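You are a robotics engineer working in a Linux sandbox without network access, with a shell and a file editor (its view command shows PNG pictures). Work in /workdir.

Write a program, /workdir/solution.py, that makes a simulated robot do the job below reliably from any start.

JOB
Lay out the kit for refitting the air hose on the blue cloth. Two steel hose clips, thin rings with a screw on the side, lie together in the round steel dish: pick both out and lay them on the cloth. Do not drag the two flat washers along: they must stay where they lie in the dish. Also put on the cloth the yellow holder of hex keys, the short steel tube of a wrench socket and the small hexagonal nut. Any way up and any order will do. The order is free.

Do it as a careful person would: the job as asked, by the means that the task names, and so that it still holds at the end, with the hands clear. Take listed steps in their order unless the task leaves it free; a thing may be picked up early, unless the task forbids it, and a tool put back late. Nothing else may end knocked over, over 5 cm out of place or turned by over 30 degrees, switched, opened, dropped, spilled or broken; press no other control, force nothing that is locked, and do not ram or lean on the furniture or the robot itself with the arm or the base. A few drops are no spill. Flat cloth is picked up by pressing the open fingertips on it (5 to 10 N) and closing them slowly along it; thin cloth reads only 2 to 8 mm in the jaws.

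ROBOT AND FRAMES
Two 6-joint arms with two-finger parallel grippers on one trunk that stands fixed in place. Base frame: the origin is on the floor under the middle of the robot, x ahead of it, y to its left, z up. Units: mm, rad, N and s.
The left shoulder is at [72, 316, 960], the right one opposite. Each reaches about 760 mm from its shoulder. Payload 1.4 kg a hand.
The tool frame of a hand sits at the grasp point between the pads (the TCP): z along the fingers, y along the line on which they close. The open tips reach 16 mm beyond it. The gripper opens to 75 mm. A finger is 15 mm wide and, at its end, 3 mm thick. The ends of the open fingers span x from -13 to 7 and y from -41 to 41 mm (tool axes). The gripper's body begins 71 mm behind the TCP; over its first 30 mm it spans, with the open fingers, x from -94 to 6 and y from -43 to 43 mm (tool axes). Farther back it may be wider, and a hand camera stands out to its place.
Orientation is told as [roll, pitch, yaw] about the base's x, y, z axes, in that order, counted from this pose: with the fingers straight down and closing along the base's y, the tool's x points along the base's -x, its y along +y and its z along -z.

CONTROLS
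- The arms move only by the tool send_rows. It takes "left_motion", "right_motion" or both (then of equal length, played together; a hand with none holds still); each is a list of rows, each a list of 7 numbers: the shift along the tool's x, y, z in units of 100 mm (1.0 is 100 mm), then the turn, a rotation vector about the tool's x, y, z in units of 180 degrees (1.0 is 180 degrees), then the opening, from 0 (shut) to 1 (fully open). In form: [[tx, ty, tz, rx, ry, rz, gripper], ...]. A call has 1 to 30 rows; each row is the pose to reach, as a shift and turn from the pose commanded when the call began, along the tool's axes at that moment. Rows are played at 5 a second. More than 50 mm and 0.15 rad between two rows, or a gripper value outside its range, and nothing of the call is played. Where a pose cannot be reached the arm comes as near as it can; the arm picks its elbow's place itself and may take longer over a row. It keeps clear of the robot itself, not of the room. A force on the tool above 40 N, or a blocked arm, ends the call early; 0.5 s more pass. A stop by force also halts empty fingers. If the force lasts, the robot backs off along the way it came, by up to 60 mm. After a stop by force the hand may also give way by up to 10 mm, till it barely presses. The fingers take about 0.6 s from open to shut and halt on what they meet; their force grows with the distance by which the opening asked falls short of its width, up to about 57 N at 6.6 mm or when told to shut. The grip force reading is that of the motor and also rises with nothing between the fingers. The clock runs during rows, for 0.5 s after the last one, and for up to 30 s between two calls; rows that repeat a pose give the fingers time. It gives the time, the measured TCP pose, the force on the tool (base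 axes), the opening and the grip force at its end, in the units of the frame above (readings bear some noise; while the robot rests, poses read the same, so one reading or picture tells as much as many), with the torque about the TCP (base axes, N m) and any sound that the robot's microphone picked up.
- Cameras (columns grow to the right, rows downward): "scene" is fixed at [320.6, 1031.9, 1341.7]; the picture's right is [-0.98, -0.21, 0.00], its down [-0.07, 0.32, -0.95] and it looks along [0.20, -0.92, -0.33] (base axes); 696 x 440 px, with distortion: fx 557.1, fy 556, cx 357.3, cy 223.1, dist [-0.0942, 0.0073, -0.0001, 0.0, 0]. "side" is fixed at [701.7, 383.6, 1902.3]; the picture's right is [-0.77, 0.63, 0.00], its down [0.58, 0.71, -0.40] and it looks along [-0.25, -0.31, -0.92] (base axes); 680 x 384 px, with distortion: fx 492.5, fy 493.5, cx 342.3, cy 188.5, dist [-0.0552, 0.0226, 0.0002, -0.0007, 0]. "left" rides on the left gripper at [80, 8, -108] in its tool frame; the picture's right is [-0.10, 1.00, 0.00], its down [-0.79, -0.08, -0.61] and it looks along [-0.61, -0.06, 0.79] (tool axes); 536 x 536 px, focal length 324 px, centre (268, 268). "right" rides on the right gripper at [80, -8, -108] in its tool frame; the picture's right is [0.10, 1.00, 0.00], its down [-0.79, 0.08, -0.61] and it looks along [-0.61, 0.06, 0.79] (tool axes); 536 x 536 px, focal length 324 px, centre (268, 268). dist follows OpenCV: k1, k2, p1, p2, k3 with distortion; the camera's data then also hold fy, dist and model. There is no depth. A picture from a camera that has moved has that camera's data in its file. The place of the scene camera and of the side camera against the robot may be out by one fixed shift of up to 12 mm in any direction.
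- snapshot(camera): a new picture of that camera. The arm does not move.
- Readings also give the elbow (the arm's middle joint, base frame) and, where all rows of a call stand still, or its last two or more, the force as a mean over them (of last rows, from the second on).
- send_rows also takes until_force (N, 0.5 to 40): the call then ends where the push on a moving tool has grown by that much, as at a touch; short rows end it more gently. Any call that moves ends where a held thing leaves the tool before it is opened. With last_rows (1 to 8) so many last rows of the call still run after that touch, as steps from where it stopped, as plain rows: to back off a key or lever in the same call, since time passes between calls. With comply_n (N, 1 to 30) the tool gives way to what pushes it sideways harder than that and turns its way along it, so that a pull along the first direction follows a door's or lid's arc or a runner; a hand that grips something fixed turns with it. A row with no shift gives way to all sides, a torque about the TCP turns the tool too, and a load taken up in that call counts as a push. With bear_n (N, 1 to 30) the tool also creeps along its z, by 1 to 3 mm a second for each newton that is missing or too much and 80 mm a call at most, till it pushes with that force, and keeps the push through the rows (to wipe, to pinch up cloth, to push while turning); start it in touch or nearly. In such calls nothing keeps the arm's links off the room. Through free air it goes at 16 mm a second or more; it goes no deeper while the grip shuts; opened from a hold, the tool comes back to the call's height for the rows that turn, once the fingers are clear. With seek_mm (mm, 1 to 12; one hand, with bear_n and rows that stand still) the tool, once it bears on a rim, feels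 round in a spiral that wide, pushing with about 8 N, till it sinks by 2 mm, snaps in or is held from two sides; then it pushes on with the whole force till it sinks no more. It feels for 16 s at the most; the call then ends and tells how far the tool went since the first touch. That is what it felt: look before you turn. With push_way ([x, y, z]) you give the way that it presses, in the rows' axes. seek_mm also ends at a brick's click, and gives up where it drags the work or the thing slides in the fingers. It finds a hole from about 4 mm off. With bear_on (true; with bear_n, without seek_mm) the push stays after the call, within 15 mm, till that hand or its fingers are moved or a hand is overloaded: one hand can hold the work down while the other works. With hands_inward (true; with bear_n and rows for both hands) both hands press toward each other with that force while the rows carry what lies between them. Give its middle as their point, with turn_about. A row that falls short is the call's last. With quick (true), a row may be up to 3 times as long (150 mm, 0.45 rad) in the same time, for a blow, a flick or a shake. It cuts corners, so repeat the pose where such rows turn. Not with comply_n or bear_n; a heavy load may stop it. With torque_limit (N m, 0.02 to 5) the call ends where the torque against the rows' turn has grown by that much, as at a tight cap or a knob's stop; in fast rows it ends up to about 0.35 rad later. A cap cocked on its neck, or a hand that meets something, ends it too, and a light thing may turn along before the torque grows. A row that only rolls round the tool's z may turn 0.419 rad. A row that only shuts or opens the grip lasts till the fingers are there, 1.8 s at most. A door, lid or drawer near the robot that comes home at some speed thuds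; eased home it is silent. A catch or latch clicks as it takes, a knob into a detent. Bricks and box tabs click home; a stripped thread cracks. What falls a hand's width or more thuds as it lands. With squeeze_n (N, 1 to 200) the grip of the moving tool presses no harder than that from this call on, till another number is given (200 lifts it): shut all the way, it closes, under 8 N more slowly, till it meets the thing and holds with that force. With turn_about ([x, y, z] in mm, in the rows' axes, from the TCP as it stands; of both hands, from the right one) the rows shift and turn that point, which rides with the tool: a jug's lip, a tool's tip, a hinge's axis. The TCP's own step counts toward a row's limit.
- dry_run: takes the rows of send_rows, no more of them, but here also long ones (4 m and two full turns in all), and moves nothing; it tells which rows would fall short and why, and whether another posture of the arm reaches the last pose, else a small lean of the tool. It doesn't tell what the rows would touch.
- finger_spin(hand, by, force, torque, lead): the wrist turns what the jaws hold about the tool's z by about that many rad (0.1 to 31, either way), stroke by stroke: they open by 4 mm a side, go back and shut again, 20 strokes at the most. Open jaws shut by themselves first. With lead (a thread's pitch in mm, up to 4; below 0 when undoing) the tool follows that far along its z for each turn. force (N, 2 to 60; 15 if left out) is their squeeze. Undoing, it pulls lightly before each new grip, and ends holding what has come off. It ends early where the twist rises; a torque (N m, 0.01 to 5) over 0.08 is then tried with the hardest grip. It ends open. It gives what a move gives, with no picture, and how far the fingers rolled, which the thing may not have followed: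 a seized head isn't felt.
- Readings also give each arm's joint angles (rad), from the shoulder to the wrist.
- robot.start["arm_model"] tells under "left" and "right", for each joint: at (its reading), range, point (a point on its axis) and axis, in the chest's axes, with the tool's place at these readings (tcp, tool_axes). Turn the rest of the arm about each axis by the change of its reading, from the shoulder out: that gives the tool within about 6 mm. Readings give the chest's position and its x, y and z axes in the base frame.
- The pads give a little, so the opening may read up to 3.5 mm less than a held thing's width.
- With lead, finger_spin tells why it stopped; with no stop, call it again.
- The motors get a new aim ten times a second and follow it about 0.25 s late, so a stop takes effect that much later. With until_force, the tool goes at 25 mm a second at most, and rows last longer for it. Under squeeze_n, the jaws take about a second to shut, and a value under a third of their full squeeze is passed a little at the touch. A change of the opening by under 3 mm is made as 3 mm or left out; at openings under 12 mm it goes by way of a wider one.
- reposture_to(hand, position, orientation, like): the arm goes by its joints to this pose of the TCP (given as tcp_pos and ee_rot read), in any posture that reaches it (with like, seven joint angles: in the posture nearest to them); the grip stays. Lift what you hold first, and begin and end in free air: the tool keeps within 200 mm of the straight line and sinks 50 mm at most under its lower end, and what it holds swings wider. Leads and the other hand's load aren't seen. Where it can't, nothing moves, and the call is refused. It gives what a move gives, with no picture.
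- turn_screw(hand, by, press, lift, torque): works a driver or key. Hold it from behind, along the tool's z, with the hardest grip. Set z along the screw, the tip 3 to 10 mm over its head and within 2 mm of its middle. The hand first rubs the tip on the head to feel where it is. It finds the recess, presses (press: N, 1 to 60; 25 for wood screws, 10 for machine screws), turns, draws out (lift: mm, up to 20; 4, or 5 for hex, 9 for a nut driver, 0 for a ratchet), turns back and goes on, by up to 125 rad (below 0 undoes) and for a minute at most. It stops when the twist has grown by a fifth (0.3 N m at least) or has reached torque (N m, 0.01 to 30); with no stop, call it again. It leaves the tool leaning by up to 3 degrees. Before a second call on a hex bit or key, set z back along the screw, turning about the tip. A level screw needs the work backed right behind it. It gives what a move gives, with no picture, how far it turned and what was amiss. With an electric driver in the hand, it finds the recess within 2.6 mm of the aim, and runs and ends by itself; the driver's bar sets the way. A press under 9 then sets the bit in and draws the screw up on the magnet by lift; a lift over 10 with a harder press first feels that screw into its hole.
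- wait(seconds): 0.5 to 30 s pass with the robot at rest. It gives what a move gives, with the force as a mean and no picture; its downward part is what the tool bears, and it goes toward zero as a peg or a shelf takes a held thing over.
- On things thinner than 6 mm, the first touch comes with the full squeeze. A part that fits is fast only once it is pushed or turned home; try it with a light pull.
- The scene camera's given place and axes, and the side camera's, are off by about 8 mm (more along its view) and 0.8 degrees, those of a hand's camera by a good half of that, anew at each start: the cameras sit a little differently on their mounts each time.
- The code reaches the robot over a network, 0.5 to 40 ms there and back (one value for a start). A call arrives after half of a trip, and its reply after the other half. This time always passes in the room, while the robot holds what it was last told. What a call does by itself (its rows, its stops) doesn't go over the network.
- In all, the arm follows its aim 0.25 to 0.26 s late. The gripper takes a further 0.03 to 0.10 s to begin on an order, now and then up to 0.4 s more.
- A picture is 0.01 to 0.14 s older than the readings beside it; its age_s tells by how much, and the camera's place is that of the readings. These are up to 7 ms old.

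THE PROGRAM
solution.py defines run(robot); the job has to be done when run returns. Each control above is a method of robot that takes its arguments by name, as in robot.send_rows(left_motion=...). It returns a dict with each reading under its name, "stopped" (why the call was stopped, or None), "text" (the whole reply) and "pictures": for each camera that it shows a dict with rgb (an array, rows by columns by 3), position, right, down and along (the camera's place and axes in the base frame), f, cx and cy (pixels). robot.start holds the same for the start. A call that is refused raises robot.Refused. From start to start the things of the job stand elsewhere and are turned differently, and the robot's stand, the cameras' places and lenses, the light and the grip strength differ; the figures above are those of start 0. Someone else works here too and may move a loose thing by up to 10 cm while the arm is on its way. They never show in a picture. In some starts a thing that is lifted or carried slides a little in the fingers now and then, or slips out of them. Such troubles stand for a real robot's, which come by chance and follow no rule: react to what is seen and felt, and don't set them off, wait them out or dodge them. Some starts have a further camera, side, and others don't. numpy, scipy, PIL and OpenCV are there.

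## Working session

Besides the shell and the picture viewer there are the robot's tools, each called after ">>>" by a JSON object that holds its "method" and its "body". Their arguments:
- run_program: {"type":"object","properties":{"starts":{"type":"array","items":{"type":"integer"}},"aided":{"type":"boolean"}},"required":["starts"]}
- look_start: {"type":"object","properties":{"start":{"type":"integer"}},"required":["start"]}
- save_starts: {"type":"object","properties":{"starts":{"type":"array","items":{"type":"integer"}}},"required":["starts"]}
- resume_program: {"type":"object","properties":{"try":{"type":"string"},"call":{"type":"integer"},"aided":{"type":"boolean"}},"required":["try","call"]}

Start 0 reads:
t: 0.0
left_tcp_pos: [245.4, 594.8, 886.7]
left_ee_rot: [0.012, 0.002, 0.004]
left_contact_force: [0.4, -0.2, -0.3]
left_wrist_torque: [0.0, 0.0, 0.01]
left_grip_width: 75.0
left_gripper_force: 0.2
left_joint angles: [-0.906, 0.431, 0.0, 1.674, 1.028, 1.58, -0.902]
left_elbow: [140.2, 402.1, 1199.9]
right_tcp_pos: [299.4, -243.0, 884.3]
right_ee_rot: [0.012, -0.002, 0.002]
right_contact_force: [-0.6, -0.3, -0.4]
right_wrist_torque: [0.01, -0.01, 0.0]
right_grip_width: 75.0
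right_gripper_force: 0.1
right_joint angles: [0.192, 0.134, 0.0, 2.072, 0.932, 1.56, 0.19]
right_elbow: [114.0, -289.0, 1221.7]
chest position: [0.1, 0.1, 960.0]
chest axes: [[1.0, 0.0, 0.0], [0.0, 1.0, 0.0], [0.0, 0.0, 1.0]]
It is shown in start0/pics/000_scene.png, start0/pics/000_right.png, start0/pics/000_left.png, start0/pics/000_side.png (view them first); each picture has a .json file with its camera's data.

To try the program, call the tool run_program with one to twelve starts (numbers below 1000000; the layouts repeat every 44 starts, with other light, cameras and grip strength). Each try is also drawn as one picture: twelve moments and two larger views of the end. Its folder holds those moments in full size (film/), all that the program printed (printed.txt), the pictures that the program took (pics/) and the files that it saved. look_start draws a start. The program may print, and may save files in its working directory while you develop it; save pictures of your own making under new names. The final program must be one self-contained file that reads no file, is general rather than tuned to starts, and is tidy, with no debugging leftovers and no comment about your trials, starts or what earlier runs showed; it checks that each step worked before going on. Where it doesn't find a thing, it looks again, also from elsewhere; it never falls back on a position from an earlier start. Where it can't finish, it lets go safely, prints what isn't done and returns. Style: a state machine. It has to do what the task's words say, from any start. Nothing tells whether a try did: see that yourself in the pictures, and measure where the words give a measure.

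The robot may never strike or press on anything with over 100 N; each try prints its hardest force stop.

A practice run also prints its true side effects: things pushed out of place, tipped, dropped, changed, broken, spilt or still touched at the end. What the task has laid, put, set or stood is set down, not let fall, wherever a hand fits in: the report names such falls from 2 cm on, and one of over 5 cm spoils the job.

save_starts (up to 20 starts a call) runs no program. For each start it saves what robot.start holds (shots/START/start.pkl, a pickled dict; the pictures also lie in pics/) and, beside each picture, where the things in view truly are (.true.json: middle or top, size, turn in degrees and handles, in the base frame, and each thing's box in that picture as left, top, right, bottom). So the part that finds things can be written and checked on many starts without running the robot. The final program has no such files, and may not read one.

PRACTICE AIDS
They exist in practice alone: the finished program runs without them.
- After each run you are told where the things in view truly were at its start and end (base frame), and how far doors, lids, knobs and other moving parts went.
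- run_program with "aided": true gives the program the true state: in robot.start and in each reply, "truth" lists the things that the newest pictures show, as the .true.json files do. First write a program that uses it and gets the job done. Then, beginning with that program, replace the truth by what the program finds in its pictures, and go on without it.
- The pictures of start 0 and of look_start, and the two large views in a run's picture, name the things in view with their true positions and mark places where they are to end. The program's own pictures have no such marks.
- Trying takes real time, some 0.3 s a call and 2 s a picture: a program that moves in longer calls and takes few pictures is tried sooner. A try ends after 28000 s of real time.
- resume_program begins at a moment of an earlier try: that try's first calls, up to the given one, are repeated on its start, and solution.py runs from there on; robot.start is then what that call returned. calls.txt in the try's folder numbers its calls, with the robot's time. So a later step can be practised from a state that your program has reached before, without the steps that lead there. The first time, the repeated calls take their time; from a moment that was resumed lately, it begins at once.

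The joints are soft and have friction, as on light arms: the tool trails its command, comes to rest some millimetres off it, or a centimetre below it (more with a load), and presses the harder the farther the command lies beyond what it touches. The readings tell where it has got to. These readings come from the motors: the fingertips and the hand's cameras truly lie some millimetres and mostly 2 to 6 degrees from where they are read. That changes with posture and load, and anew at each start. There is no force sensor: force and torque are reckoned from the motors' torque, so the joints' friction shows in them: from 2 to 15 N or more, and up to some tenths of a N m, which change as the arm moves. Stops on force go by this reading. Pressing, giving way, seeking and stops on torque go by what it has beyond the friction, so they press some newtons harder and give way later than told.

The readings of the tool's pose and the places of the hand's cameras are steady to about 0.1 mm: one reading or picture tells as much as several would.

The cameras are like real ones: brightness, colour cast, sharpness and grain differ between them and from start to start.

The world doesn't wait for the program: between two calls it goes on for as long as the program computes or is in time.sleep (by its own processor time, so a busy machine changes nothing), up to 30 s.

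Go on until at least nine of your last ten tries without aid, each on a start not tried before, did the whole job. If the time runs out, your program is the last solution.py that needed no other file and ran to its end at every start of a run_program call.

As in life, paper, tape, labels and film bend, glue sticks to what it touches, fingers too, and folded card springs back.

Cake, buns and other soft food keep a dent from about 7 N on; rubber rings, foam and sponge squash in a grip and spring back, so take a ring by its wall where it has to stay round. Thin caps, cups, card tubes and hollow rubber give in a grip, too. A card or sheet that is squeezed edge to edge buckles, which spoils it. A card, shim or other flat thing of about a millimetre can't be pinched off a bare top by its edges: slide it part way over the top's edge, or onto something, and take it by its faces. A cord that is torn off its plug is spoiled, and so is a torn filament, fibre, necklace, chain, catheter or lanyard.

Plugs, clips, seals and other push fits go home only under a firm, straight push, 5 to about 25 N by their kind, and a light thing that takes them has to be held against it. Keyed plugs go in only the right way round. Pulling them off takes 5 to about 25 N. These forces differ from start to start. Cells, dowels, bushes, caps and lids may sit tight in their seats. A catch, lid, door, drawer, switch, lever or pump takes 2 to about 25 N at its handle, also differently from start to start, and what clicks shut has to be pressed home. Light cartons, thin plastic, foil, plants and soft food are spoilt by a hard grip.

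```bash
cd /workdir; ls -laR . | head -50; cat start0/pics/*.json | head -150; nproc; free -g; python3 -c "import cv2, scipy, numpy; print(cv2.__version__, scipy.__version__, numpy.__version__)"; python3 --version; pip list 2>/dev/null
```

```text
.:
total 16
drwxr-xr-x  4 agent agent 4096 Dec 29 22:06 .
drwxr-xr-x 22 root  root  4096 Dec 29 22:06 ..
drwxr-xr-x  2 agent agent 4096 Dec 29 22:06 pics
drwxr-xr-x  3 agent agent 4096 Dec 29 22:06 start0

./pics:
total 8
drwxr-xr-x 2 agent agent 4096 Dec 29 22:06 .
drwxr-xr-x 4 agent agent 4096 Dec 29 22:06 ..

./start0:
total 12
drwxr-xr-x 3 agent agent 4096 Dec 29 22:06 .
drwxr-xr-x 4 agent agent 4096 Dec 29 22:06 ..
drwxr-xr-x 2 agent agent 4096 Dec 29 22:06 pics

./start0/pics:
total 1396
drwxr-xr-x 2 agent agent   4096 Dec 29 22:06 .
drwxr-xr-x 3 agent agent   4096 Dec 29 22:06 ..
-rw-r--r-- 1 agent agent    195 Jan  1  1970 000_left.json
-rw-r--r-- 1 agent agent 337581 Jan  1  1970 000_left.png
-rw-r--r-- 1 agent agent    195 Jan  1  1970 000_right.json
-rw-r--r-- 1 agent agent 283204 Jan  1  1970 000_right.png
-rw-r--r-- 1 agent agent    274 Jan  1  1970 000_scene.json
-rw-r--r-- 1 agent agent 383685 Jan  1  1970 000_scene.png
-rw-r--r-- 1 agent agent    275 Jan  1  1970 000_side.json
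-rw-r--r-- 1 agent agent 391511 Jan  1  1970 000_side.png
{"position": [165.7, 601.7, 993.8], "right": [0.093, 0.9956, 0.0116], "down": [0.7895, -0.0808, 0.6084], "along": [0.6067, -0.0474, -0.7936], "f": 323.5, "cx": 268.0, "cy": 268.0, "age_s": 0.045}{"position": [220.2, -252.4, 991.8], "right": [-0.0988, 0.995, 0.0112], "down": [0.7868, 0.0712, 0.6132], "along": [0.6094, 0.0694, -0.7899], "f": 323.5, "cx": 268.0, "cy": 268.0, "age_s": 0.017}{"position": [320.6, 1031.9, 1341.7], "right": [-0.9772, -0.2122, 0.0], "down": [-0.0691, 0.3183, -0.9455], "along": [0.2006, -0.9239, -0.3258], "f": 557.1, "cx": 357.3, "cy": 223.1, "fy": 556.0, "dist": [-0.0942, 0.0073, -0.0001, 0.0, 0], "model": "radial", "age_s": 0.061}{"position": [701.7, 383.6, 1902.3], "right": [-0.7735, 0.6338, 0.0], "down": [0.5806, 0.7085, -0.4013], "along": [-0.2544, -0.3104, -0.9159], "f": 492.5, "cx": 342.3, "cy": 188.5, "fy": 493.5, "dist": [-0.0552, 0.0226, 0.0002, -0.0007, 0], "model": "radial", "age_s": 0.115}2
               total        used        free      shared  buff/cache   available
Mem:               3           0           3           0           0           3
Swap:              0           0           0
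4.12.0 1.16.1 2.3.5
Python 3.13.15
```

View /workdir/start0/pics/000_scene.png

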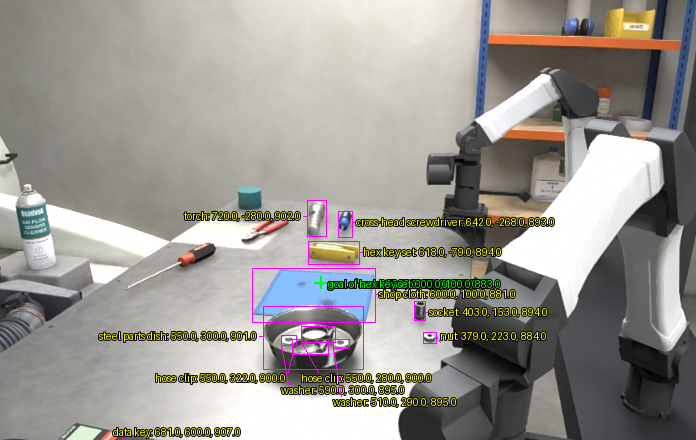

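View /workdir/start0/pics/000_right.png

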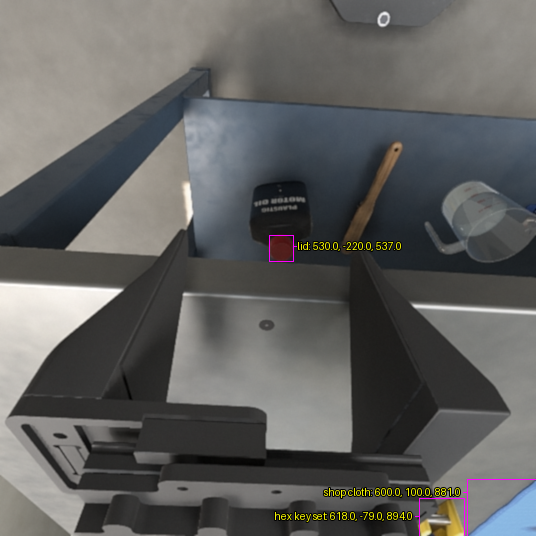

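View /workdir/start0/pics/000_left.png

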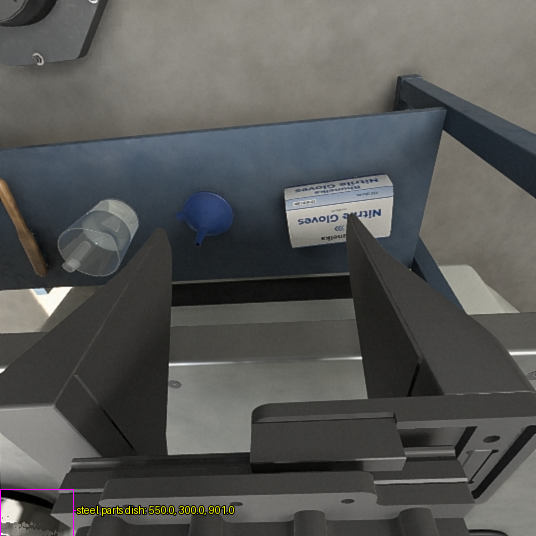

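View /workdir/start0/pics/000_side.png

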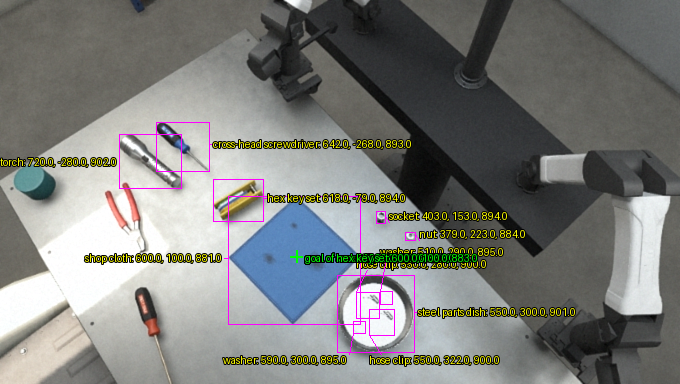

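>>> {"method": "save_starts", "body": {"starts": [0,1,2,3,4,5,6,7,8,9,10,11,12,13,14,15,16,17,18,19]}}

```text
shots/0: start.pkl, pics/000_scene.true.json, pics/000_right.true.json, pics/000_left.true.json, pics/000_side.true.json
shots/1: start.pkl, pics/000_scene.true.json, pics/000_right.true.json, pics/000_left.true.json, pics/000_side.true.json
shots/2: start.pkl, pics/000_scene.true.json, pics/000_right.true.json, pics/000_left.true.json, pics/000_side.true.json
shots/3: start.pkl, pics/000_scene.true.json, pics/000_right.true.json, pics/000_left.true.json, pics/000_side.true.json
shots/4: start.pkl, pics/000_scene.true.json, pics/000_right.true.json, pics/000_left.true.json, pics/000_side.true.json
shots/5: start.pkl, pics/000_scene.true.json, pics/000_right.true.json, pics/000_left.true.json, pics/000_side.true.json
shots/6: start.pkl, pics/000_scene.true.json, pics/000_right.true.json, pics/000_left.true.json, pics/000_side.true.json
shots/7: start.pkl, pics/000_scene.true.json, pics/000_right.true.json, pics/000_left.true.json, pics/000_side.true.json
shots/8: start.pkl, pics/000_scene.true.json, pics/000_right.true.json, pics/000_left.true.json, pics/000_side.true.json
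shots/9: start.pkl, pics/000_scene.true.json, pics/000_right.true.json, pics/000_left.true.json, pics/000_side.true.json
shots/10: start.pkl, pics/000_scene.true.json, pics/000_right.true.json, pics/000_left.true.json, pics/000_side.true.json
shots/11: start.pkl, pics/000_scene.true.json, pics/000_right.true.json, pics/000_left.true.json, pics/000_side.true.json
shots/12: start.pkl, pics/000_scene.true.json, pics/000_right.true.json, pics/000_left.true.json, pics/000_side.true.json
shots/13: start.pkl, pics/000_scene.true.json, pics/000_right.true.json, pics/000_left.true.json, pics/000_side.true.json
shots/14: start.pkl, pics/000_scene.true.json, pics/000_right.true.json, pics/000_left.true.json, pics/000_side.true.json
shots/15: start.pkl, pics/000_scene.true.json, pics/000_right.true.json, pics/000_left.true.json, pics/000_side.true.json
shots/16: start.pkl, pics/000_scene.true.json, pics/000_right.true.json, pics/000_left.true.json, pics/000_side.true.json
shots/17: start.pkl, pics/000_scene.true.json, pics/000_right.true.json, pics/000_left.true.json, pics/000_side.true.json
shots/18: start.pkl, pics/000_scene.true.json, pics/000_right.true.json, pics/000_left.true.json, pics/000_side.true.json
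shots/19: start.pkl, pics/000_scene.true.json, pics/000_right.true.json, pics/000_left.true.json, pics/000_side.true.json
```

```bash
cd /workdir; ls shots/0 shots/0/pics; cat shots/0/pics/000_scene.true.json; echo; python3 -c "
import pickle
s=pickle.load(open('shots/0/start.pkl','rb'))
for k,v in s.items():
    if k=='pictures':
        for c,p in v.items(): print(c,{a:(b if a!='rgb' else b.shape) for a,b in p.items()})
    else: print(k,repr(v))
"
```

```text
shots/0:
pics
start.pkl

shots/0/pics:
000_left.json
000_left.png
000_left.true.json
000_right.json
000_right.png
000_right.true.json
000_scene.json
000_scene.png
000_scene.true.json
000_side.json
000_side.png
000_side.true.json
{"time_s": 0.0, "things": [{"name": "hose clip", "centre": [550.0, 280.0, 900.0], "size": [42.0, 49.0, 12.0], "yaw": -90.0, "tilt": 0, "foot_top_z": [894.0, 906.0], "box": [301, 326, 335, 342]}, {"name": "shop cloth", "centre": [600.0, 100.0, 881.0], "corners": [[710.0, 11.0, 883.0], [689.0, 210.0, 881.0], [491.0, 188.0, 881.0], [513.0, -9.0, 881.0]], "top_z": 883.0, "own_corners": [[491.0, 188.0, 881.0], [513.0, -9.0, 881.0], [710.0, 11.0, 883.0], [689.0, 210.0, 881.0]], "lies_open": 1.0, "box": [252, 268, 375, 322]}, {"name": "hose clip", "centre": [550.0, 322.0, 900.0], "size": [42.0, 49.0, 12.0], "yaw": -90.0, "tilt": 0, "foot_top_z": [894.0, 906.0], "box": [292, 339, 328, 354]}, {"name": "nut", "centre": [379.0, 223.0, 884.0], "size": [19.0, 16.0, 8.0], "yaw": -162.0, "tilt": 0, "foot_top_z": [880.0, 888.0], "box": [423, 332, 436, 343]}, {"name": "socket", "centre": [403.0, 153.0, 894.0], "size": [19.0, 18.0, 28.0], "yaw": 52.0, "tilt": 0, "foot_top_z": [880.0, 908.0], "box": [414, 301, 425, 320]}, {"name": "hex key set", "centre": [618.0, -79.0, 894.0], "size": [105.0, 36.0, 28.0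], "yaw": 176.0, "tilt": 0, "foot_top_z": [880.0, 908.0], "box": [308, 241, 359, 264]}, {"name": "washer", "centre": [590.0, 300.0, 895.0], "size": [24.0, 24.0, 3.0], "yaw": -90.0, "tilt": 0, "foot_top_z": [894.0, 897.0], "box": [281, 335, 296, 345]}, {"name": "washer", "centre": [510.0, 290.0, 895.0], "size": [24.0, 24.0, 3.0], "yaw": -90.0, "tilt": 0, "foot_top_z": [894.0, 897.0], "box": [333, 339, 349, 348]}, {"name": "cross-head screwdriver", "centre": [642.0, -268.0, 893.0], "size": [178.0, 31.0, 27.0], "yaw": -82.0, "tilt": 0, "foot_top_z": [880.0, 907.0], "box": [338, 211, 352, 237]}, {"name": "lid", "centre": [530.0, -220.0, 537.0], "size": [40.0, 40.0, 22.0], "yaw": -80.0, "tilt": 0, "foot_top_z": [526.0, 548.0]}, {"name": "steel parts dish", "centre": [550.0, 300.0, 901.0], "size": [150.0, 146.0, 42.0], "yaw": -90.0, "tilt": 0, "foot_top_z": [880.0, 922.0], "box": [263, 306, 363, 369]}, {"name": "torch", "centre": [720.0, -280.0, 902.0], "size": [167.0, 44.0, 44.0], "yaw": -78.0, "tilt": 0, "foot_top_z": [880.0, 924.0], "handles": [[714.0, -257.0, 898.0]], "box": [307, 200, 326, 236]}, {"name": "data key", "centre": [681.0, 600.0, 907.0], "handles": [[681.0, 600.0, 909.0]], "moves": "slides", "axis": [0.0, 0.0, -1.0], "now": -0.0, "shut_open": [0.0, 2.0], "box": [113, 445, 135, 456]}]}
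stopped None
text 't: 0.0\nleft_tcp_pos: [245.4, 594.8, 886.7]\nleft_ee_rot: [0.012, 0.002, 0.004]\nleft_contact_force: [0.4, -0.2, -0.3]\nleft_wrist_torque: [0.0, 0.0, 0.01]\nleft_grip_width: 75.0\nleft_gripper_force: 0.2\nleft_joint angles: [-0.906, 0.431, 0.0, 1.674, 1.028, 1.58, -0.902]\nleft_elbow: [140.2, 402.1, 1199.9]\nright_tcp_pos: [299.4, -243.0, 884.3]\nright_ee_rot: [0.012, -0.002, 0.002]\nright_contact_force: [-0.6, -0.3, -0.4]\nright_wrist_torque: [0.01, -0.01, 0.0]\nright_grip_width: 75.0\nright_gripper_force: 0.1\nright_joint angles: [0.192, 0.134, 0.0, 2.072, 0.932, 1.56, 0.19]\nright_elbow: [114.0, -289.0, 1221.7]\nchest position: [0.1, 0.1, 960.0]\nchest axes: [[1.0, 0.0, 0.0], [0.0, 1.0, 0.0], [0.0, 0.0, 1.0]]'
t 0.0
left_tcp_pos [245.4, 594.8, 886.7]
left_ee_rot [0.012, 0.002, 0.004]
left_contact_force [0.4, -0.2, -0.3]
left_wrist_torque [0.0, 0.0, 0.01]
left_grip_width 75.0
left_gripper_force 0.2
left_joint angles [-0.906, 0.431, 0.0, 1.674, 1.028, 1.58, -0.902]
left_elbow [140.2, 402.1, 1199.9]
right_tcp_pos [299.4, -243.0, 884.3]
right_ee_rot [0.012, -0.002, 0.002]
right_contact_force [-0.6, -0.3, -0.4]
right_wrist_torque [0.01, -0.01, 0.0]
right_grip_width 75.0
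right_gripper_force 0.1
right_joint angles [0.192, 0.134, 0.0, 2.072, 0.932, 1.56, 0.19]
right_elbow [114.0, -289.0, 1221.7]
chest position [0.1, 0.1, 960.0]
chest axes [[1.0, 0.0, 0.0], [0.0, 1.0, 0.0], [0.0, 0.0, 1.0]]
scene {'position': array([ 320.6, 1031.9, 1341.7]), 'right': array([-0.9772, -0.2122,  0.    ]), 'down': array([-0.0691,  0.3183, -0.9455]), 'along': array([ 0.2006, -0.9239, -0.3258]), 'f': 557.1, 'cx': 357.3, 'cy': 223.1, 'fy': 556.0, 'dist': array([-0.0942,  0.0073, -0.0001,  0.    ,  0.    ]), 'model': 'radial', 'age_s': 0.061, 'rgb': (440, 696, 3)}
right {'position': array([ 220.2, -252.4,  991.8]), 'right': array([-0.0988,  0.995 ,  0.0112]), 'down': array([0.7868, 0.0712, 0.6132]), 'along': array([ 0.6094,  0.0694, -0.7899]), 'f': 323.5, 'cx': 268.0, 'cy': 268.0, 'age_s': 0.017, 'rgb': (536, 536, 3)}
left {'position': array([165.7, 601.7, 993.8]), 'right': array([0.093 , 0.9956, 0.0116]), 'down': array([ 0.7895, -0.0808,  0.6084]), 'along': array([ 0.6067, -0.0474, -0.7936]), 'f': 323.5, 'cx': 268.0, 'cy': 268.0, 'age_s': 0.045, 'rgb': (536, 536, 3)}
side {'position': array([ 701.7,  383.6, 1902.3]), 'right': array([-0.7735,  0.6338,  0.    ]), 'down': array([ 0.5806,  0.7085, -0.4013]), 'along': array([-0.2544, -0.3104, -0.9159]), 'f': 492.5, 'cx': 342.3, 'cy': 188.5, 'fy': 493.5, 'dist': array([-0.0552,  0.0226,  0.0002, -0.0007,  0.    ]), 'model': 'radial', 'age_s': 0.115, 'rgb': (384, 680, 3)}
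arm_model {'left': {'at': [-0.906, 0.43075, 0.0, 1.67429, 1.02835, 1.58005, -0.90181], 'range': [[-2.58309, 3.01942], [-1.53589, 2.05949], [0.0, 0.0], [0.03491, 3.05433], [-1.53589, 1.53589], [0.03491, 3.10669], [-2.05949, 2.05949]], 'point': [[60.0, 300.0, -40.9], [72.4, 315.7, 0.0], [72.4, 315.7, 0.0], [140.4, 402.5, 239.9], [289.3, 592.5, 166.8], [314.0, 624.1, 93.1], [289.6, 593.4, 57.5]], 'axis': [[0.0, 0.0, -1.0], [-0.7871, 0.6169, 0.0], [0.0, 0.0, 0.0], [-0.7871, 0.6169, 0.0], [-0.7871, 0.6169, 0.0], [0.6169, 0.787, 0.0082], [0.0022, -0.0122, 0.9999]], 'slides': [False, False, False, False, False, False, False], 'tcp': [245.3, 594.8, -73.4], 'tool_axes': [[-1.0, -0.0042, 0.0022], [-0.0042, 0.9999, 0.0122], [-0.0022, 0.0122, -0.9999]]}, 'right': {'at': [0.19164, 0.13422, 0.0, 2.07118, 0.93253, 1.5598, 0.19042], 'range': [[-2.58309, 3.01942], [-1.53589, 2.05949], [0.0, 0.0], [0.03491, 3.05433], [-1.53589, 1.53589], [0.03491, 3.10669], [-2.05949, 2.05949]], 'point': [[60.0, -300.0, -40.9], [79.6, -296.2, 0.0], [79.6, -296.2, 0.0], [114.3, -289.4, 261.6], [342.9, -245.1, 164.7], [382.0, -237.5, 90.9], [343.2, -244.7, 55.4]], 'axis': [[0.0, 0.0, 1.0], [-0.1905, 0.9817, 0.0], [0.0, 0.0, 0.0], [-0.1905, 0.9817, 0.0], [-0.1905, 0.9817, 0.0], [-0.9817, -0.1905, -0.0037], [0.0016, 0.0114, -0.9999]], 'slides': [False, False, False, False, False, False, False], 'tcp': [299.4, -243.2, -75.7], 'tool_axes': [[-1.0, -0.0013, -0.0016], [-0.0013, 0.9999, 0.0114], [0.0016, 0.0114, -0.9999]]}}
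```

>>> {"method": "save_starts", "body": {"starts": [20,21,22,23,24,25,26,27,28,29,30,31,32,33,34,35,36,37,38,39]}}

```text
shots/20: start.pkl, pics/000_scene.true.json, pics/000_right.true.json, pics/000_left.true.json, pics/000_side.true.json
shots/21: start.pkl, pics/000_scene.true.json, pics/000_right.true.json, pics/000_left.true.json, pics/000_side.true.json
start 22: the simulator could not run this start; take another
shots/23: start.pkl, pics/000_scene.true.json, pics/000_right.true.json, pics/000_left.true.json, pics/000_side.true.json
shots/24: start.pkl, pics/000_scene.true.json, pics/000_right.true.json, pics/000_left.true.json, pics/000_side.true.json
shots/25: start.pkl, pics/000_scene.true.json, pics/000_right.true.json, pics/000_left.true.json, pics/000_side.true.json
shots/26: start.pkl, pics/000_scene.true.json, pics/000_right.true.json, pics/000_left.true.json, pics/000_side.true.json
shots/27: start.pkl, pics/000_scene.true.json, pics/000_right.true.json, pics/000_left.true.json, pics/000_side.true.json
shots/28: start.pkl, pics/000_scene.true.json, pics/000_right.true.json, pics/000_left.true.json, pics/000_side.true.json
shots/29: start.pkl, pics/000_scene.true.json, pics/000_right.true.json, pics/000_left.true.json, pics/000_side.true.json
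shots/30: start.pkl, pics/000_scene.true.json, pics/000_right.true.json, pics/000_left.true.json, pics/000_side.true.json
shots/31: start.pkl, pics/000_scene.true.json, pics/000_right.true.json, pics/000_left.true.json, pics/000_side.true.json
shots/32: start.pkl, pics/000_scene.true.json, pics/000_right.true.json, pics/000_left.true.json, pics/000_side.true.json
start 33: the simulator could not run this start; take another
shots/34: start.pkl, pics/000_scene.true.json, pics/000_right.true.json, pics/000_left.true.json, pics/000_side.true.json
shots/35: start.pkl, pics/000_scene.true.json, pics/000_right.true.json, pics/000_left.true.json, pics/000_side.true.json
shots/36: start.pkl, pics/000_scene.true.json, pics/000_right.true.json, pics/000_left.true.json, pics/000_side.true.json
shots/37: start.pkl, pics/000_scene.true.json, pics/000_right.true.json, pics/000_left.true.json, pics/000_side.true.json
shots/38: start.pkl, pics/000_scene.true.json, pics/000_right.true.json, pics/000_left.true.json, pics/000_side.true.json
shots/39: start.pkl, pics/000_scene.true.json, pics/000_right.true.json, pics/000_left.true.json, pics/000_side.true.json
```

>>> {"method": "save_starts", "body": {"starts": [40,41,42,43,44,45,46,47,48,49,50,51,52,53,54,55,56,57,58,59]}}

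```text
shots/40: start.pkl, pics/000_scene.true.json, pics/000_right.true.json, pics/000_left.true.json, pics/000_side.true.json
shots/41: start.pkl, pics/000_scene.true.json, pics/000_right.true.json, pics/000_left.true.json, pics/000_side.true.json
shots/42: start.pkl, pics/000_scene.true.json, pics/000_right.true.json, pics/000_left.true.json, pics/000_side.true.json
shots/43: start.pkl, pics/000_scene.true.json, pics/000_right.true.json, pics/000_left.true.json, pics/000_side.true.json
shots/44: start.pkl, pics/000_scene.true.json, pics/000_right.true.json, pics/000_left.true.json, pics/000_side.true.json
shots/45: start.pkl, pics/000_scene.true.json, pics/000_right.true.json, pics/000_left.true.json, pics/000_side.true.json
shots/46: start.pkl, pics/000_scene.true.json, pics/000_right.true.json, pics/000_left.true.json, pics/000_side.true.json
shots/47: start.pkl, pics/000_scene.true.json, pics/000_right.true.json, pics/000_left.true.json, pics/000_side.true.json
shots/48: start.pkl, pics/000_scene.true.json, pics/000_right.true.json, pics/000_left.true.json, pics/000_side.true.json
shots/49: start.pkl, pics/000_scene.true.json, pics/000_right.true.json, pics/000_left.true.json, pics/000_side.true.json
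shots/50: start.pkl, pics/000_scene.true.json, pics/000_right.true.json, pics/000_left.true.json, pics/000_side.true.json
shots/51: start.pkl, pics/000_scene.true.json, pics/000_right.true.json, pics/000_left.true.json, pics/000_side.true.json
shots/52: start.pkl, pics/000_scene.true.json, pics/000_right.true.json, pics/000_left.true.json, pics/000_side.true.json
shots/53: start.pkl, pics/000_scene.true.json, pics/000_right.true.json, pics/000_left.true.json, pics/000_side.true.json
shots/54: start.pkl, pics/000_scene.true.json, pics/000_right.true.json, pics/000_left.true.json, pics/000_side.true.json
shots/55: start.pkl, pics/000_scene.true.json, pics/000_right.true.json, pics/000_left.true.json, pics/000_side.true.json
shots/56: start.pkl, pics/000_scene.true.json, pics/000_right.true.json, pics/000_left.true.json, pics/000_side.true.json
shots/57: start.pkl, pics/000_scene.true.json, pics/000_right.true.json, pics/000_left.true.json, pics/000_side.true.json
shots/58: start.pkl, pics/000_scene.true.json, pics/000_right.true.json, pics/000_left.true.json, pics/000_side.true.json
shots/59: start.pkl, pics/000_scene.true.json, pics/000_right.true.json, pics/000_left.true.json, pics/000_side.true.json
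```

```bash
cd /workdir; cat > tools_list.py <<'E'
import pickle,json,glob,os
for n in range(60):
    if not os.path.exists(f'shots/{n}/start.pkl'): continue
    s=pickle.load(open(f'shots/{n}/start.pkl','rb'))
    T={}
    th=json.load(open(f'shots/{n}/pics/000_scene.true.json'))['things']
    o=[]
    for t in th:
        if t['name'] in('hose clip','nut','socket','hex key set','steel parts dish','shop cloth'):
            o.append(f"{t['name'].split()[-1]}:{[int(x) for x in t['centre']]}")
    print(n,list(s['pictures']).__len__(),' '.join(sorted(o)))
E
python3 tools_list.py
```

```text
0 4 clip:[550, 280, 900] clip:[550, 322, 900] cloth:[600, 100, 881] dish:[550, 300, 901] nut:[379, 223, 884] set:[618, -79, 894] socket:[403, 153, 894]
1 4 clip:[550, -20, 900] clip:[550, 22, 900] cloth:[600, -200, 881] dish:[550, 0, 901] nut:[366, 63, 884] set:[545, -411, 894] socket:[381, -88, 894]
2 4 clip:[550, -20, 900] clip:[550, 22, 900] cloth:[600, -200, 881] dish:[550, 0, 901] nut:[424, 115, 884] set:[438, -468, 894] socket:[453, -283, 894]
3 4 clip:[550, -20, 900] clip:[550, 22, 900] cloth:[600, -200, 881] dish:[550, 0, 901] nut:[396, 69, 884] set:[434, -441, 894] socket:[435, -184, 894]
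4 4 clip:[550, 30, 900] clip:[550, 72, 900] cloth:[600, -150, 881] dish:[550, 50, 901] nut:[394, -49, 884] set:[452, -438, 894] socket:[403, -128, 894]
5 4 clip:[550, 280, 900] clip:[550, 322, 900] cloth:[600, 100, 881] dish:[550, 300, 901] nut:[479, 421, 884] set:[493, -211, 894] socket:[370, 187, 894]
6 4 clip:[550, 280, 900] clip:[550, 322, 900] cloth:[600, 100, 881] dish:[550, 300, 901] nut:[399, 185, 884] set:[506, -118, 894] socket:[427, 89, 894]
7 4 clip:[550, 180, 900] clip:[550, 222, 900] cloth:[600, 0, 881] dish:[550, 200, 901] nut:[337, 236, 884] set:[530, -147, 894] socket:[358, 151, 894]
8 4 clip:[550, -120, 900] clip:[550, -78, 900] cloth:[600, -300, 881] dish:[550, -100, 901] nut:[401, 20, 884] set:[405, -465, 894] socket:[400, -270, 894]
9 4 clip:[550, -20, 900] clip:[550, 22, 900] cloth:[600, -200, 881] dish:[550, 0, 901] nut:[431, -73, 884] set:[556, -429, 894] socket:[447, -162, 894]
10 4 clip:[550, 180, 900] clip:[550, 222, 900] cloth:[600, 0, 881] dish:[550, 200, 901] nut:[466, 64, 884] set:[626, -160, 894] socket:[450, -68, 894]
11 4 clip:[550, 280, 900] clip:[550, 322, 900] cloth:[600, 100, 881] dish:[550, 300, 901] nut:[385, 192, 884] set:[623, -106, 894] socket:[395, 26, 894]
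12 4 clip:[550, 280, 900] clip:[550, 322, 900] cloth:[600, 100, 881] dish:[550, 300, 901] nut:[413, 186, 884] set:[663, -70, 894] socket:[449, 54, 894]
13 4 clip:[550, -20, 900] clip:[550, 22, 900] cloth:[600, -200, 881] dish:[550, 0, 901] nut:[389, -1, 884] set:[635, -400, 894] socket:[396, -132, 894]
14 4 clip:[550, 280, 900] clip:[550, 322, 900] cloth:[600, 100, 881] dish:[550, 300, 901] nut:[421, 201, 884] set:[457, -98, 894] socket:[448, 76, 894]
15 4 clip:[550, -20, 900] clip:[550, 22, 900] cloth:[600, -200, 881] dish:[550, 0, 901] nut:[414, 28, 884] set:[460, -411, 894] socket:[388, -182, 894]
16 4 clip:[550, 30, 900] clip:[550, 72, 900] cloth:[600, -150, 881] dish:[550, 50, 901] nut:[360, 160, 884] set:[667, -320, 894] socket:[423, -156, 894]
17 4 clip:[550, 30, 900] clip:[550, 72, 900] cloth:[600, -150, 881] dish:[550, 50, 901] nut:[395, 60, 884] set:[642, -339, 894] socket:[466, -228, 894]
18 4 clip:[550, -20, 900] clip:[550, 22, 900] cloth:[600, -200, 881] dish:[550, 0, 901] nut:[345, -70, 884] set:[418, -407, 894] socket:[472, -155, 894]
19 4 clip:[550, 180, 900] clip:[550, 222, 900] cloth:[600, 0, 881] dish:[550, 200, 901] nut:[349, 163, 884] set:[508, -316, 894] socket:[421, 85, 894]
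20 4 clip:[550, -20, 900] clip:[550, 22, 900] cloth:[600, -200, 881] dish:[550, 0, 901] nut:[396, -25, 884] set:[456, -433, 894] socket:[431, -169, 894]
21 4 clip:[550, -28, 900] clip:[550, -70, 900] cloth:[600, -250, 881] dish:[550, -50, 901] nut:[429, 85, 884] set:[602, -387, 894] socket:[460, -324, 894]
23 4 clip:[550, -20, 900] clip:[550, 22, 900] cloth:[600, -200, 881] dish:[550, 0, 901] nut:[478, -134, 884] set:[514, -368, 894] socket:[363, -169, 894]
24 4 clip:[550, -20, 900] clip:[550, 22, 900] cloth:[600, -200, 881] dish:[550, 0, 901] nut:[516, 110, 884] set:[574, -435, 894] socket:[392, -66, 894]
25 4 clip:[550, 122, 900] clip:[550, 80, 900] cloth:[600, -100, 881] dish:[550, 100, 901] nut:[475, 221, 884] set:[491, -309, 894] socket:[408, 32, 894]
26 4 clip:[550, 280, 900] clip:[550, 322, 900] cloth:[600, 100, 881] dish:[550, 300, 901] nut:[412, 267, 884] set:[429, -163, 894] socket:[341, 108, 894]
27 4 clip:[550, -20, 900] clip:[550, 22, 900] cloth:[600, -200, 881] dish:[550, 0, 901] nut:[412, 93, 884] set:[461, -471, 894] socket:[386, -83, 894]
28 4 clip:[550, -20, 900] clip:[550, 22, 900] cloth:[600, -200, 881] dish:[550, 0, 901] nut:[368, -102, 884] set:[489, -472, 894] socket:[347, -161, 894]
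29 4 clip:[550, -20, 900] clip:[550, 22, 900] cloth:[600, -200, 881] dish:[550, 0, 901] nut:[339, 59, 884] set:[591, -409, 894] socket:[420, -144, 894]
30 4 clip:[550, 380, 900] clip:[550, 422, 900] cloth:[600, 200, 881] dish:[550, 400, 901] nut:[377, 520, 884] set:[595, 38, 894] socket:[417, 122, 894]
31 4 clip:[550, -20, 900] clip:[550, 22, 900] cloth:[600, -200, 881] dish:[550, 0, 901] nut:[397, 42, 884] set:[502, -433, 894] socket:[476, -225, 894]
32 4 clip:[550, -20, 900] clip:[550, 22, 900] cloth:[600, -200, 881] dish:[550, 0, 901] nut:[480, 109, 884] set:[639, -391, 894] socket:[420, -24, 894]
34 4 clip:[550, 280, 900] clip:[550, 322, 900] cloth:[600, 100, 881] dish:[550, 300, 901] nut:[428, 182, 884] set:[460, -177, 894] socket:[430, 223, 894]
35 4 clip:[550, -20, 900] clip:[550, 22, 900] cloth:[600, -200, 881] dish:[550, 0, 901] nut:[477, 122, 884] set:[580, -356, 894] socket:[423, -145, 894]
36 4 clip:[550, -20, 900] clip:[550, 22, 900] cloth:[600, -200, 881] dish:[550, 0, 901] nut:[445, -18, 884] set:[509, -411, 894] socket:[351, -185, 894]
37 4 clip:[550, 30, 900] clip:[550, 72, 900] cloth:[600, -150, 881] dish:[550, 50, 901] nut:[361, 89, 884] set:[454, -377, 894] socket:[449, -9, 894]
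38 4 clip:[550, -28, 900] clip:[550, -70, 900] cloth:[600, -250, 881] dish:[550, -50, 901] nut:[358, 69, 884] set:[599, -422, 894] socket:[364, -261, 894]
39 4 clip:[600, 230, 900] clip:[600, 272, 900] cloth:[650, 50, 881] dish:[600, 250, 901] nut:[416, 217, 884] set:[702, -183, 894] socket:[465, 160, 894]
40 4 clip:[550, -120, 900] clip:[550, -78, 900] cloth:[600, -300, 881] dish:[550, -100, 901] nut:[408, 20, 884] set:[512, -541, 894] socket:[428, -149, 894]
41 4 clip:[550, -20, 900] clip:[550, 22, 900] cloth:[600, -200, 881] dish:[550, 0, 901] nut:[411, 46, 884] set:[623, -350, 894] socket:[410, -4, 894]
42 4 clip:[550, -28, 900] clip:[550, -70, 900] cloth:[600, -250, 881] dish:[550, -50, 901] nut:[387, -133, 884] set:[469, -466, 894] socket:[345, -89, 894]
43 4 clip:[550, -20, 900] clip:[550, 22, 900] cloth:[600, -200, 881] dish:[550, 0, 901] nut:[354, -104, 884] set:[539, -408, 894] socket:[380, -265, 894]
44 4 clip:[550, 280, 900] clip:[550, 322, 900] cloth:[600, 100, 881] dish:[550, 300, 901] nut:[379, 223, 884] set:[618, -79, 894] socket:[403, 153, 894]
45 4 clip:[550, -20, 900] clip:[550, 22, 900] cloth:[600, -200, 881] dish:[550, 0, 901] nut:[366, 63, 884] set:[545, -411, 894] socket:[381, -88, 894]
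46 4 clip:[550, -20, 900] clip:[550, 22, 900] cloth:[600, -200, 881] dish:[550, 0, 901] nut:[424, 115, 884] set:[438, -468, 894] socket:[453, -283, 894]
47 4 clip:[550, -20, 900] clip:[550, 22, 900] cloth:[600, -200, 881] dish:[550, 0, 901] nut:[396, 69, 884] set:[434, -441, 894] socket:[435, -184, 894]
48 4 clip:[550, 30, 900] clip:[550, 72, 900] cloth:[600, -150, 881] dish:[550, 50, 901] nut:[394, -49, 884] set:[452, -438, 894] socket:[403, -128, 894]
49 4 clip:[550, 280, 900] clip:[550, 322, 900] cloth:[600, 100, 881] dish:[550, 300, 901] nut:[479, 421, 884] set:[493, -211, 894] socket:[370, 187, 894]
50 4 clip:[550, 280, 900] clip:[550, 322, 900] cloth:[600, 100, 881] dish:[550, 300, 901] nut:[399, 185, 884] set:[506, -118, 894] socket:[427, 89, 894]
51 4 clip:[550, 180, 900] clip:[550, 222, 900] cloth:[600, 0, 881] dish:[550, 200, 901] nut:[337, 236, 884] set:[530, -147, 894] socket:[358, 151, 894]
52 4 clip:[550, -120, 900] clip:[550, -78, 900] cloth:[600, -300, 881] dish:[550, -100, 901] nut:[401, 20, 884] set:[405, -465, 894] socket:[400, -270, 894]
53 4 clip:[550, -20, 900] clip:[550, 22, 900] cloth:[600, -200, 881] dish:[550, 0, 901] nut:[431, -73, 884] set:[556, -429, 894] socket:[447, -162, 894]
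54 4 clip:[550, 180, 900] clip:[550, 222, 900] cloth:[600, 0, 881] dish:[550, 200, 901] nut:[466, 64, 884] set:[626, -160, 894] socket:[450, -68, 894]
55 4 clip:[550, 280, 900] clip:[550, 322, 900] cloth:[600, 100, 881] dish:[550, 300, 901] nut:[385, 192, 884] set:[623, -106, 894] socket:[395, 26, 894]
56 4 clip:[550, 280, 900] clip:[550, 322, 900] cloth:[600, 100, 881] dish:[550, 300, 901] nut:[413, 186, 884] set:[663, -70, 894] socket:[449, 54, 894]
57 4 clip:[550, -20, 900] clip:[550, 22, 900] cloth:[600, -200, 881] dish:[550, 0, 901] nut:[389, -1, 884] set:[635, -400, 894] socket:[396, -132, 894]
58 4 clip:[550, 280, 900] clip:[550, 322, 900] cloth:[600, 100, 881] dish:[550, 300, 901] nut:[421, 201, 884] set:[457, -98, 894] socket:[448, 76, 894]
59 4 clip:[550, -20, 900] clip:[550, 22, 900] cloth:[600, -200, 881] dish:[550, 0, 901] nut:[414, 28, 884] set:[460, -411, 894] socket:[388, -182, 894]
```

```bash
cd /workdir; mkdir -p mine; python3 -c "
import cv2,numpy as np,os
ns=[n for n in range(60) if os.path.exists(f'shots/{n}/start.pkl')]
for k in range(0,2):
    ims=[cv2.imread(f'shots/{n}/pics/000_scene.png') for n in ns[k*9:k*9+9]]
    for im,n in zip(ims,ns[k*9:]): cv2.putText(im,str(n),(5,25),0,1,(0,0,255),2)
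    cv2.imwrite(f'mine/m{k}.png',np.vstack([np.hstack(ims[i*3:i*3+3]) for i in range(3)]))
"
```

```text
(no output)
```

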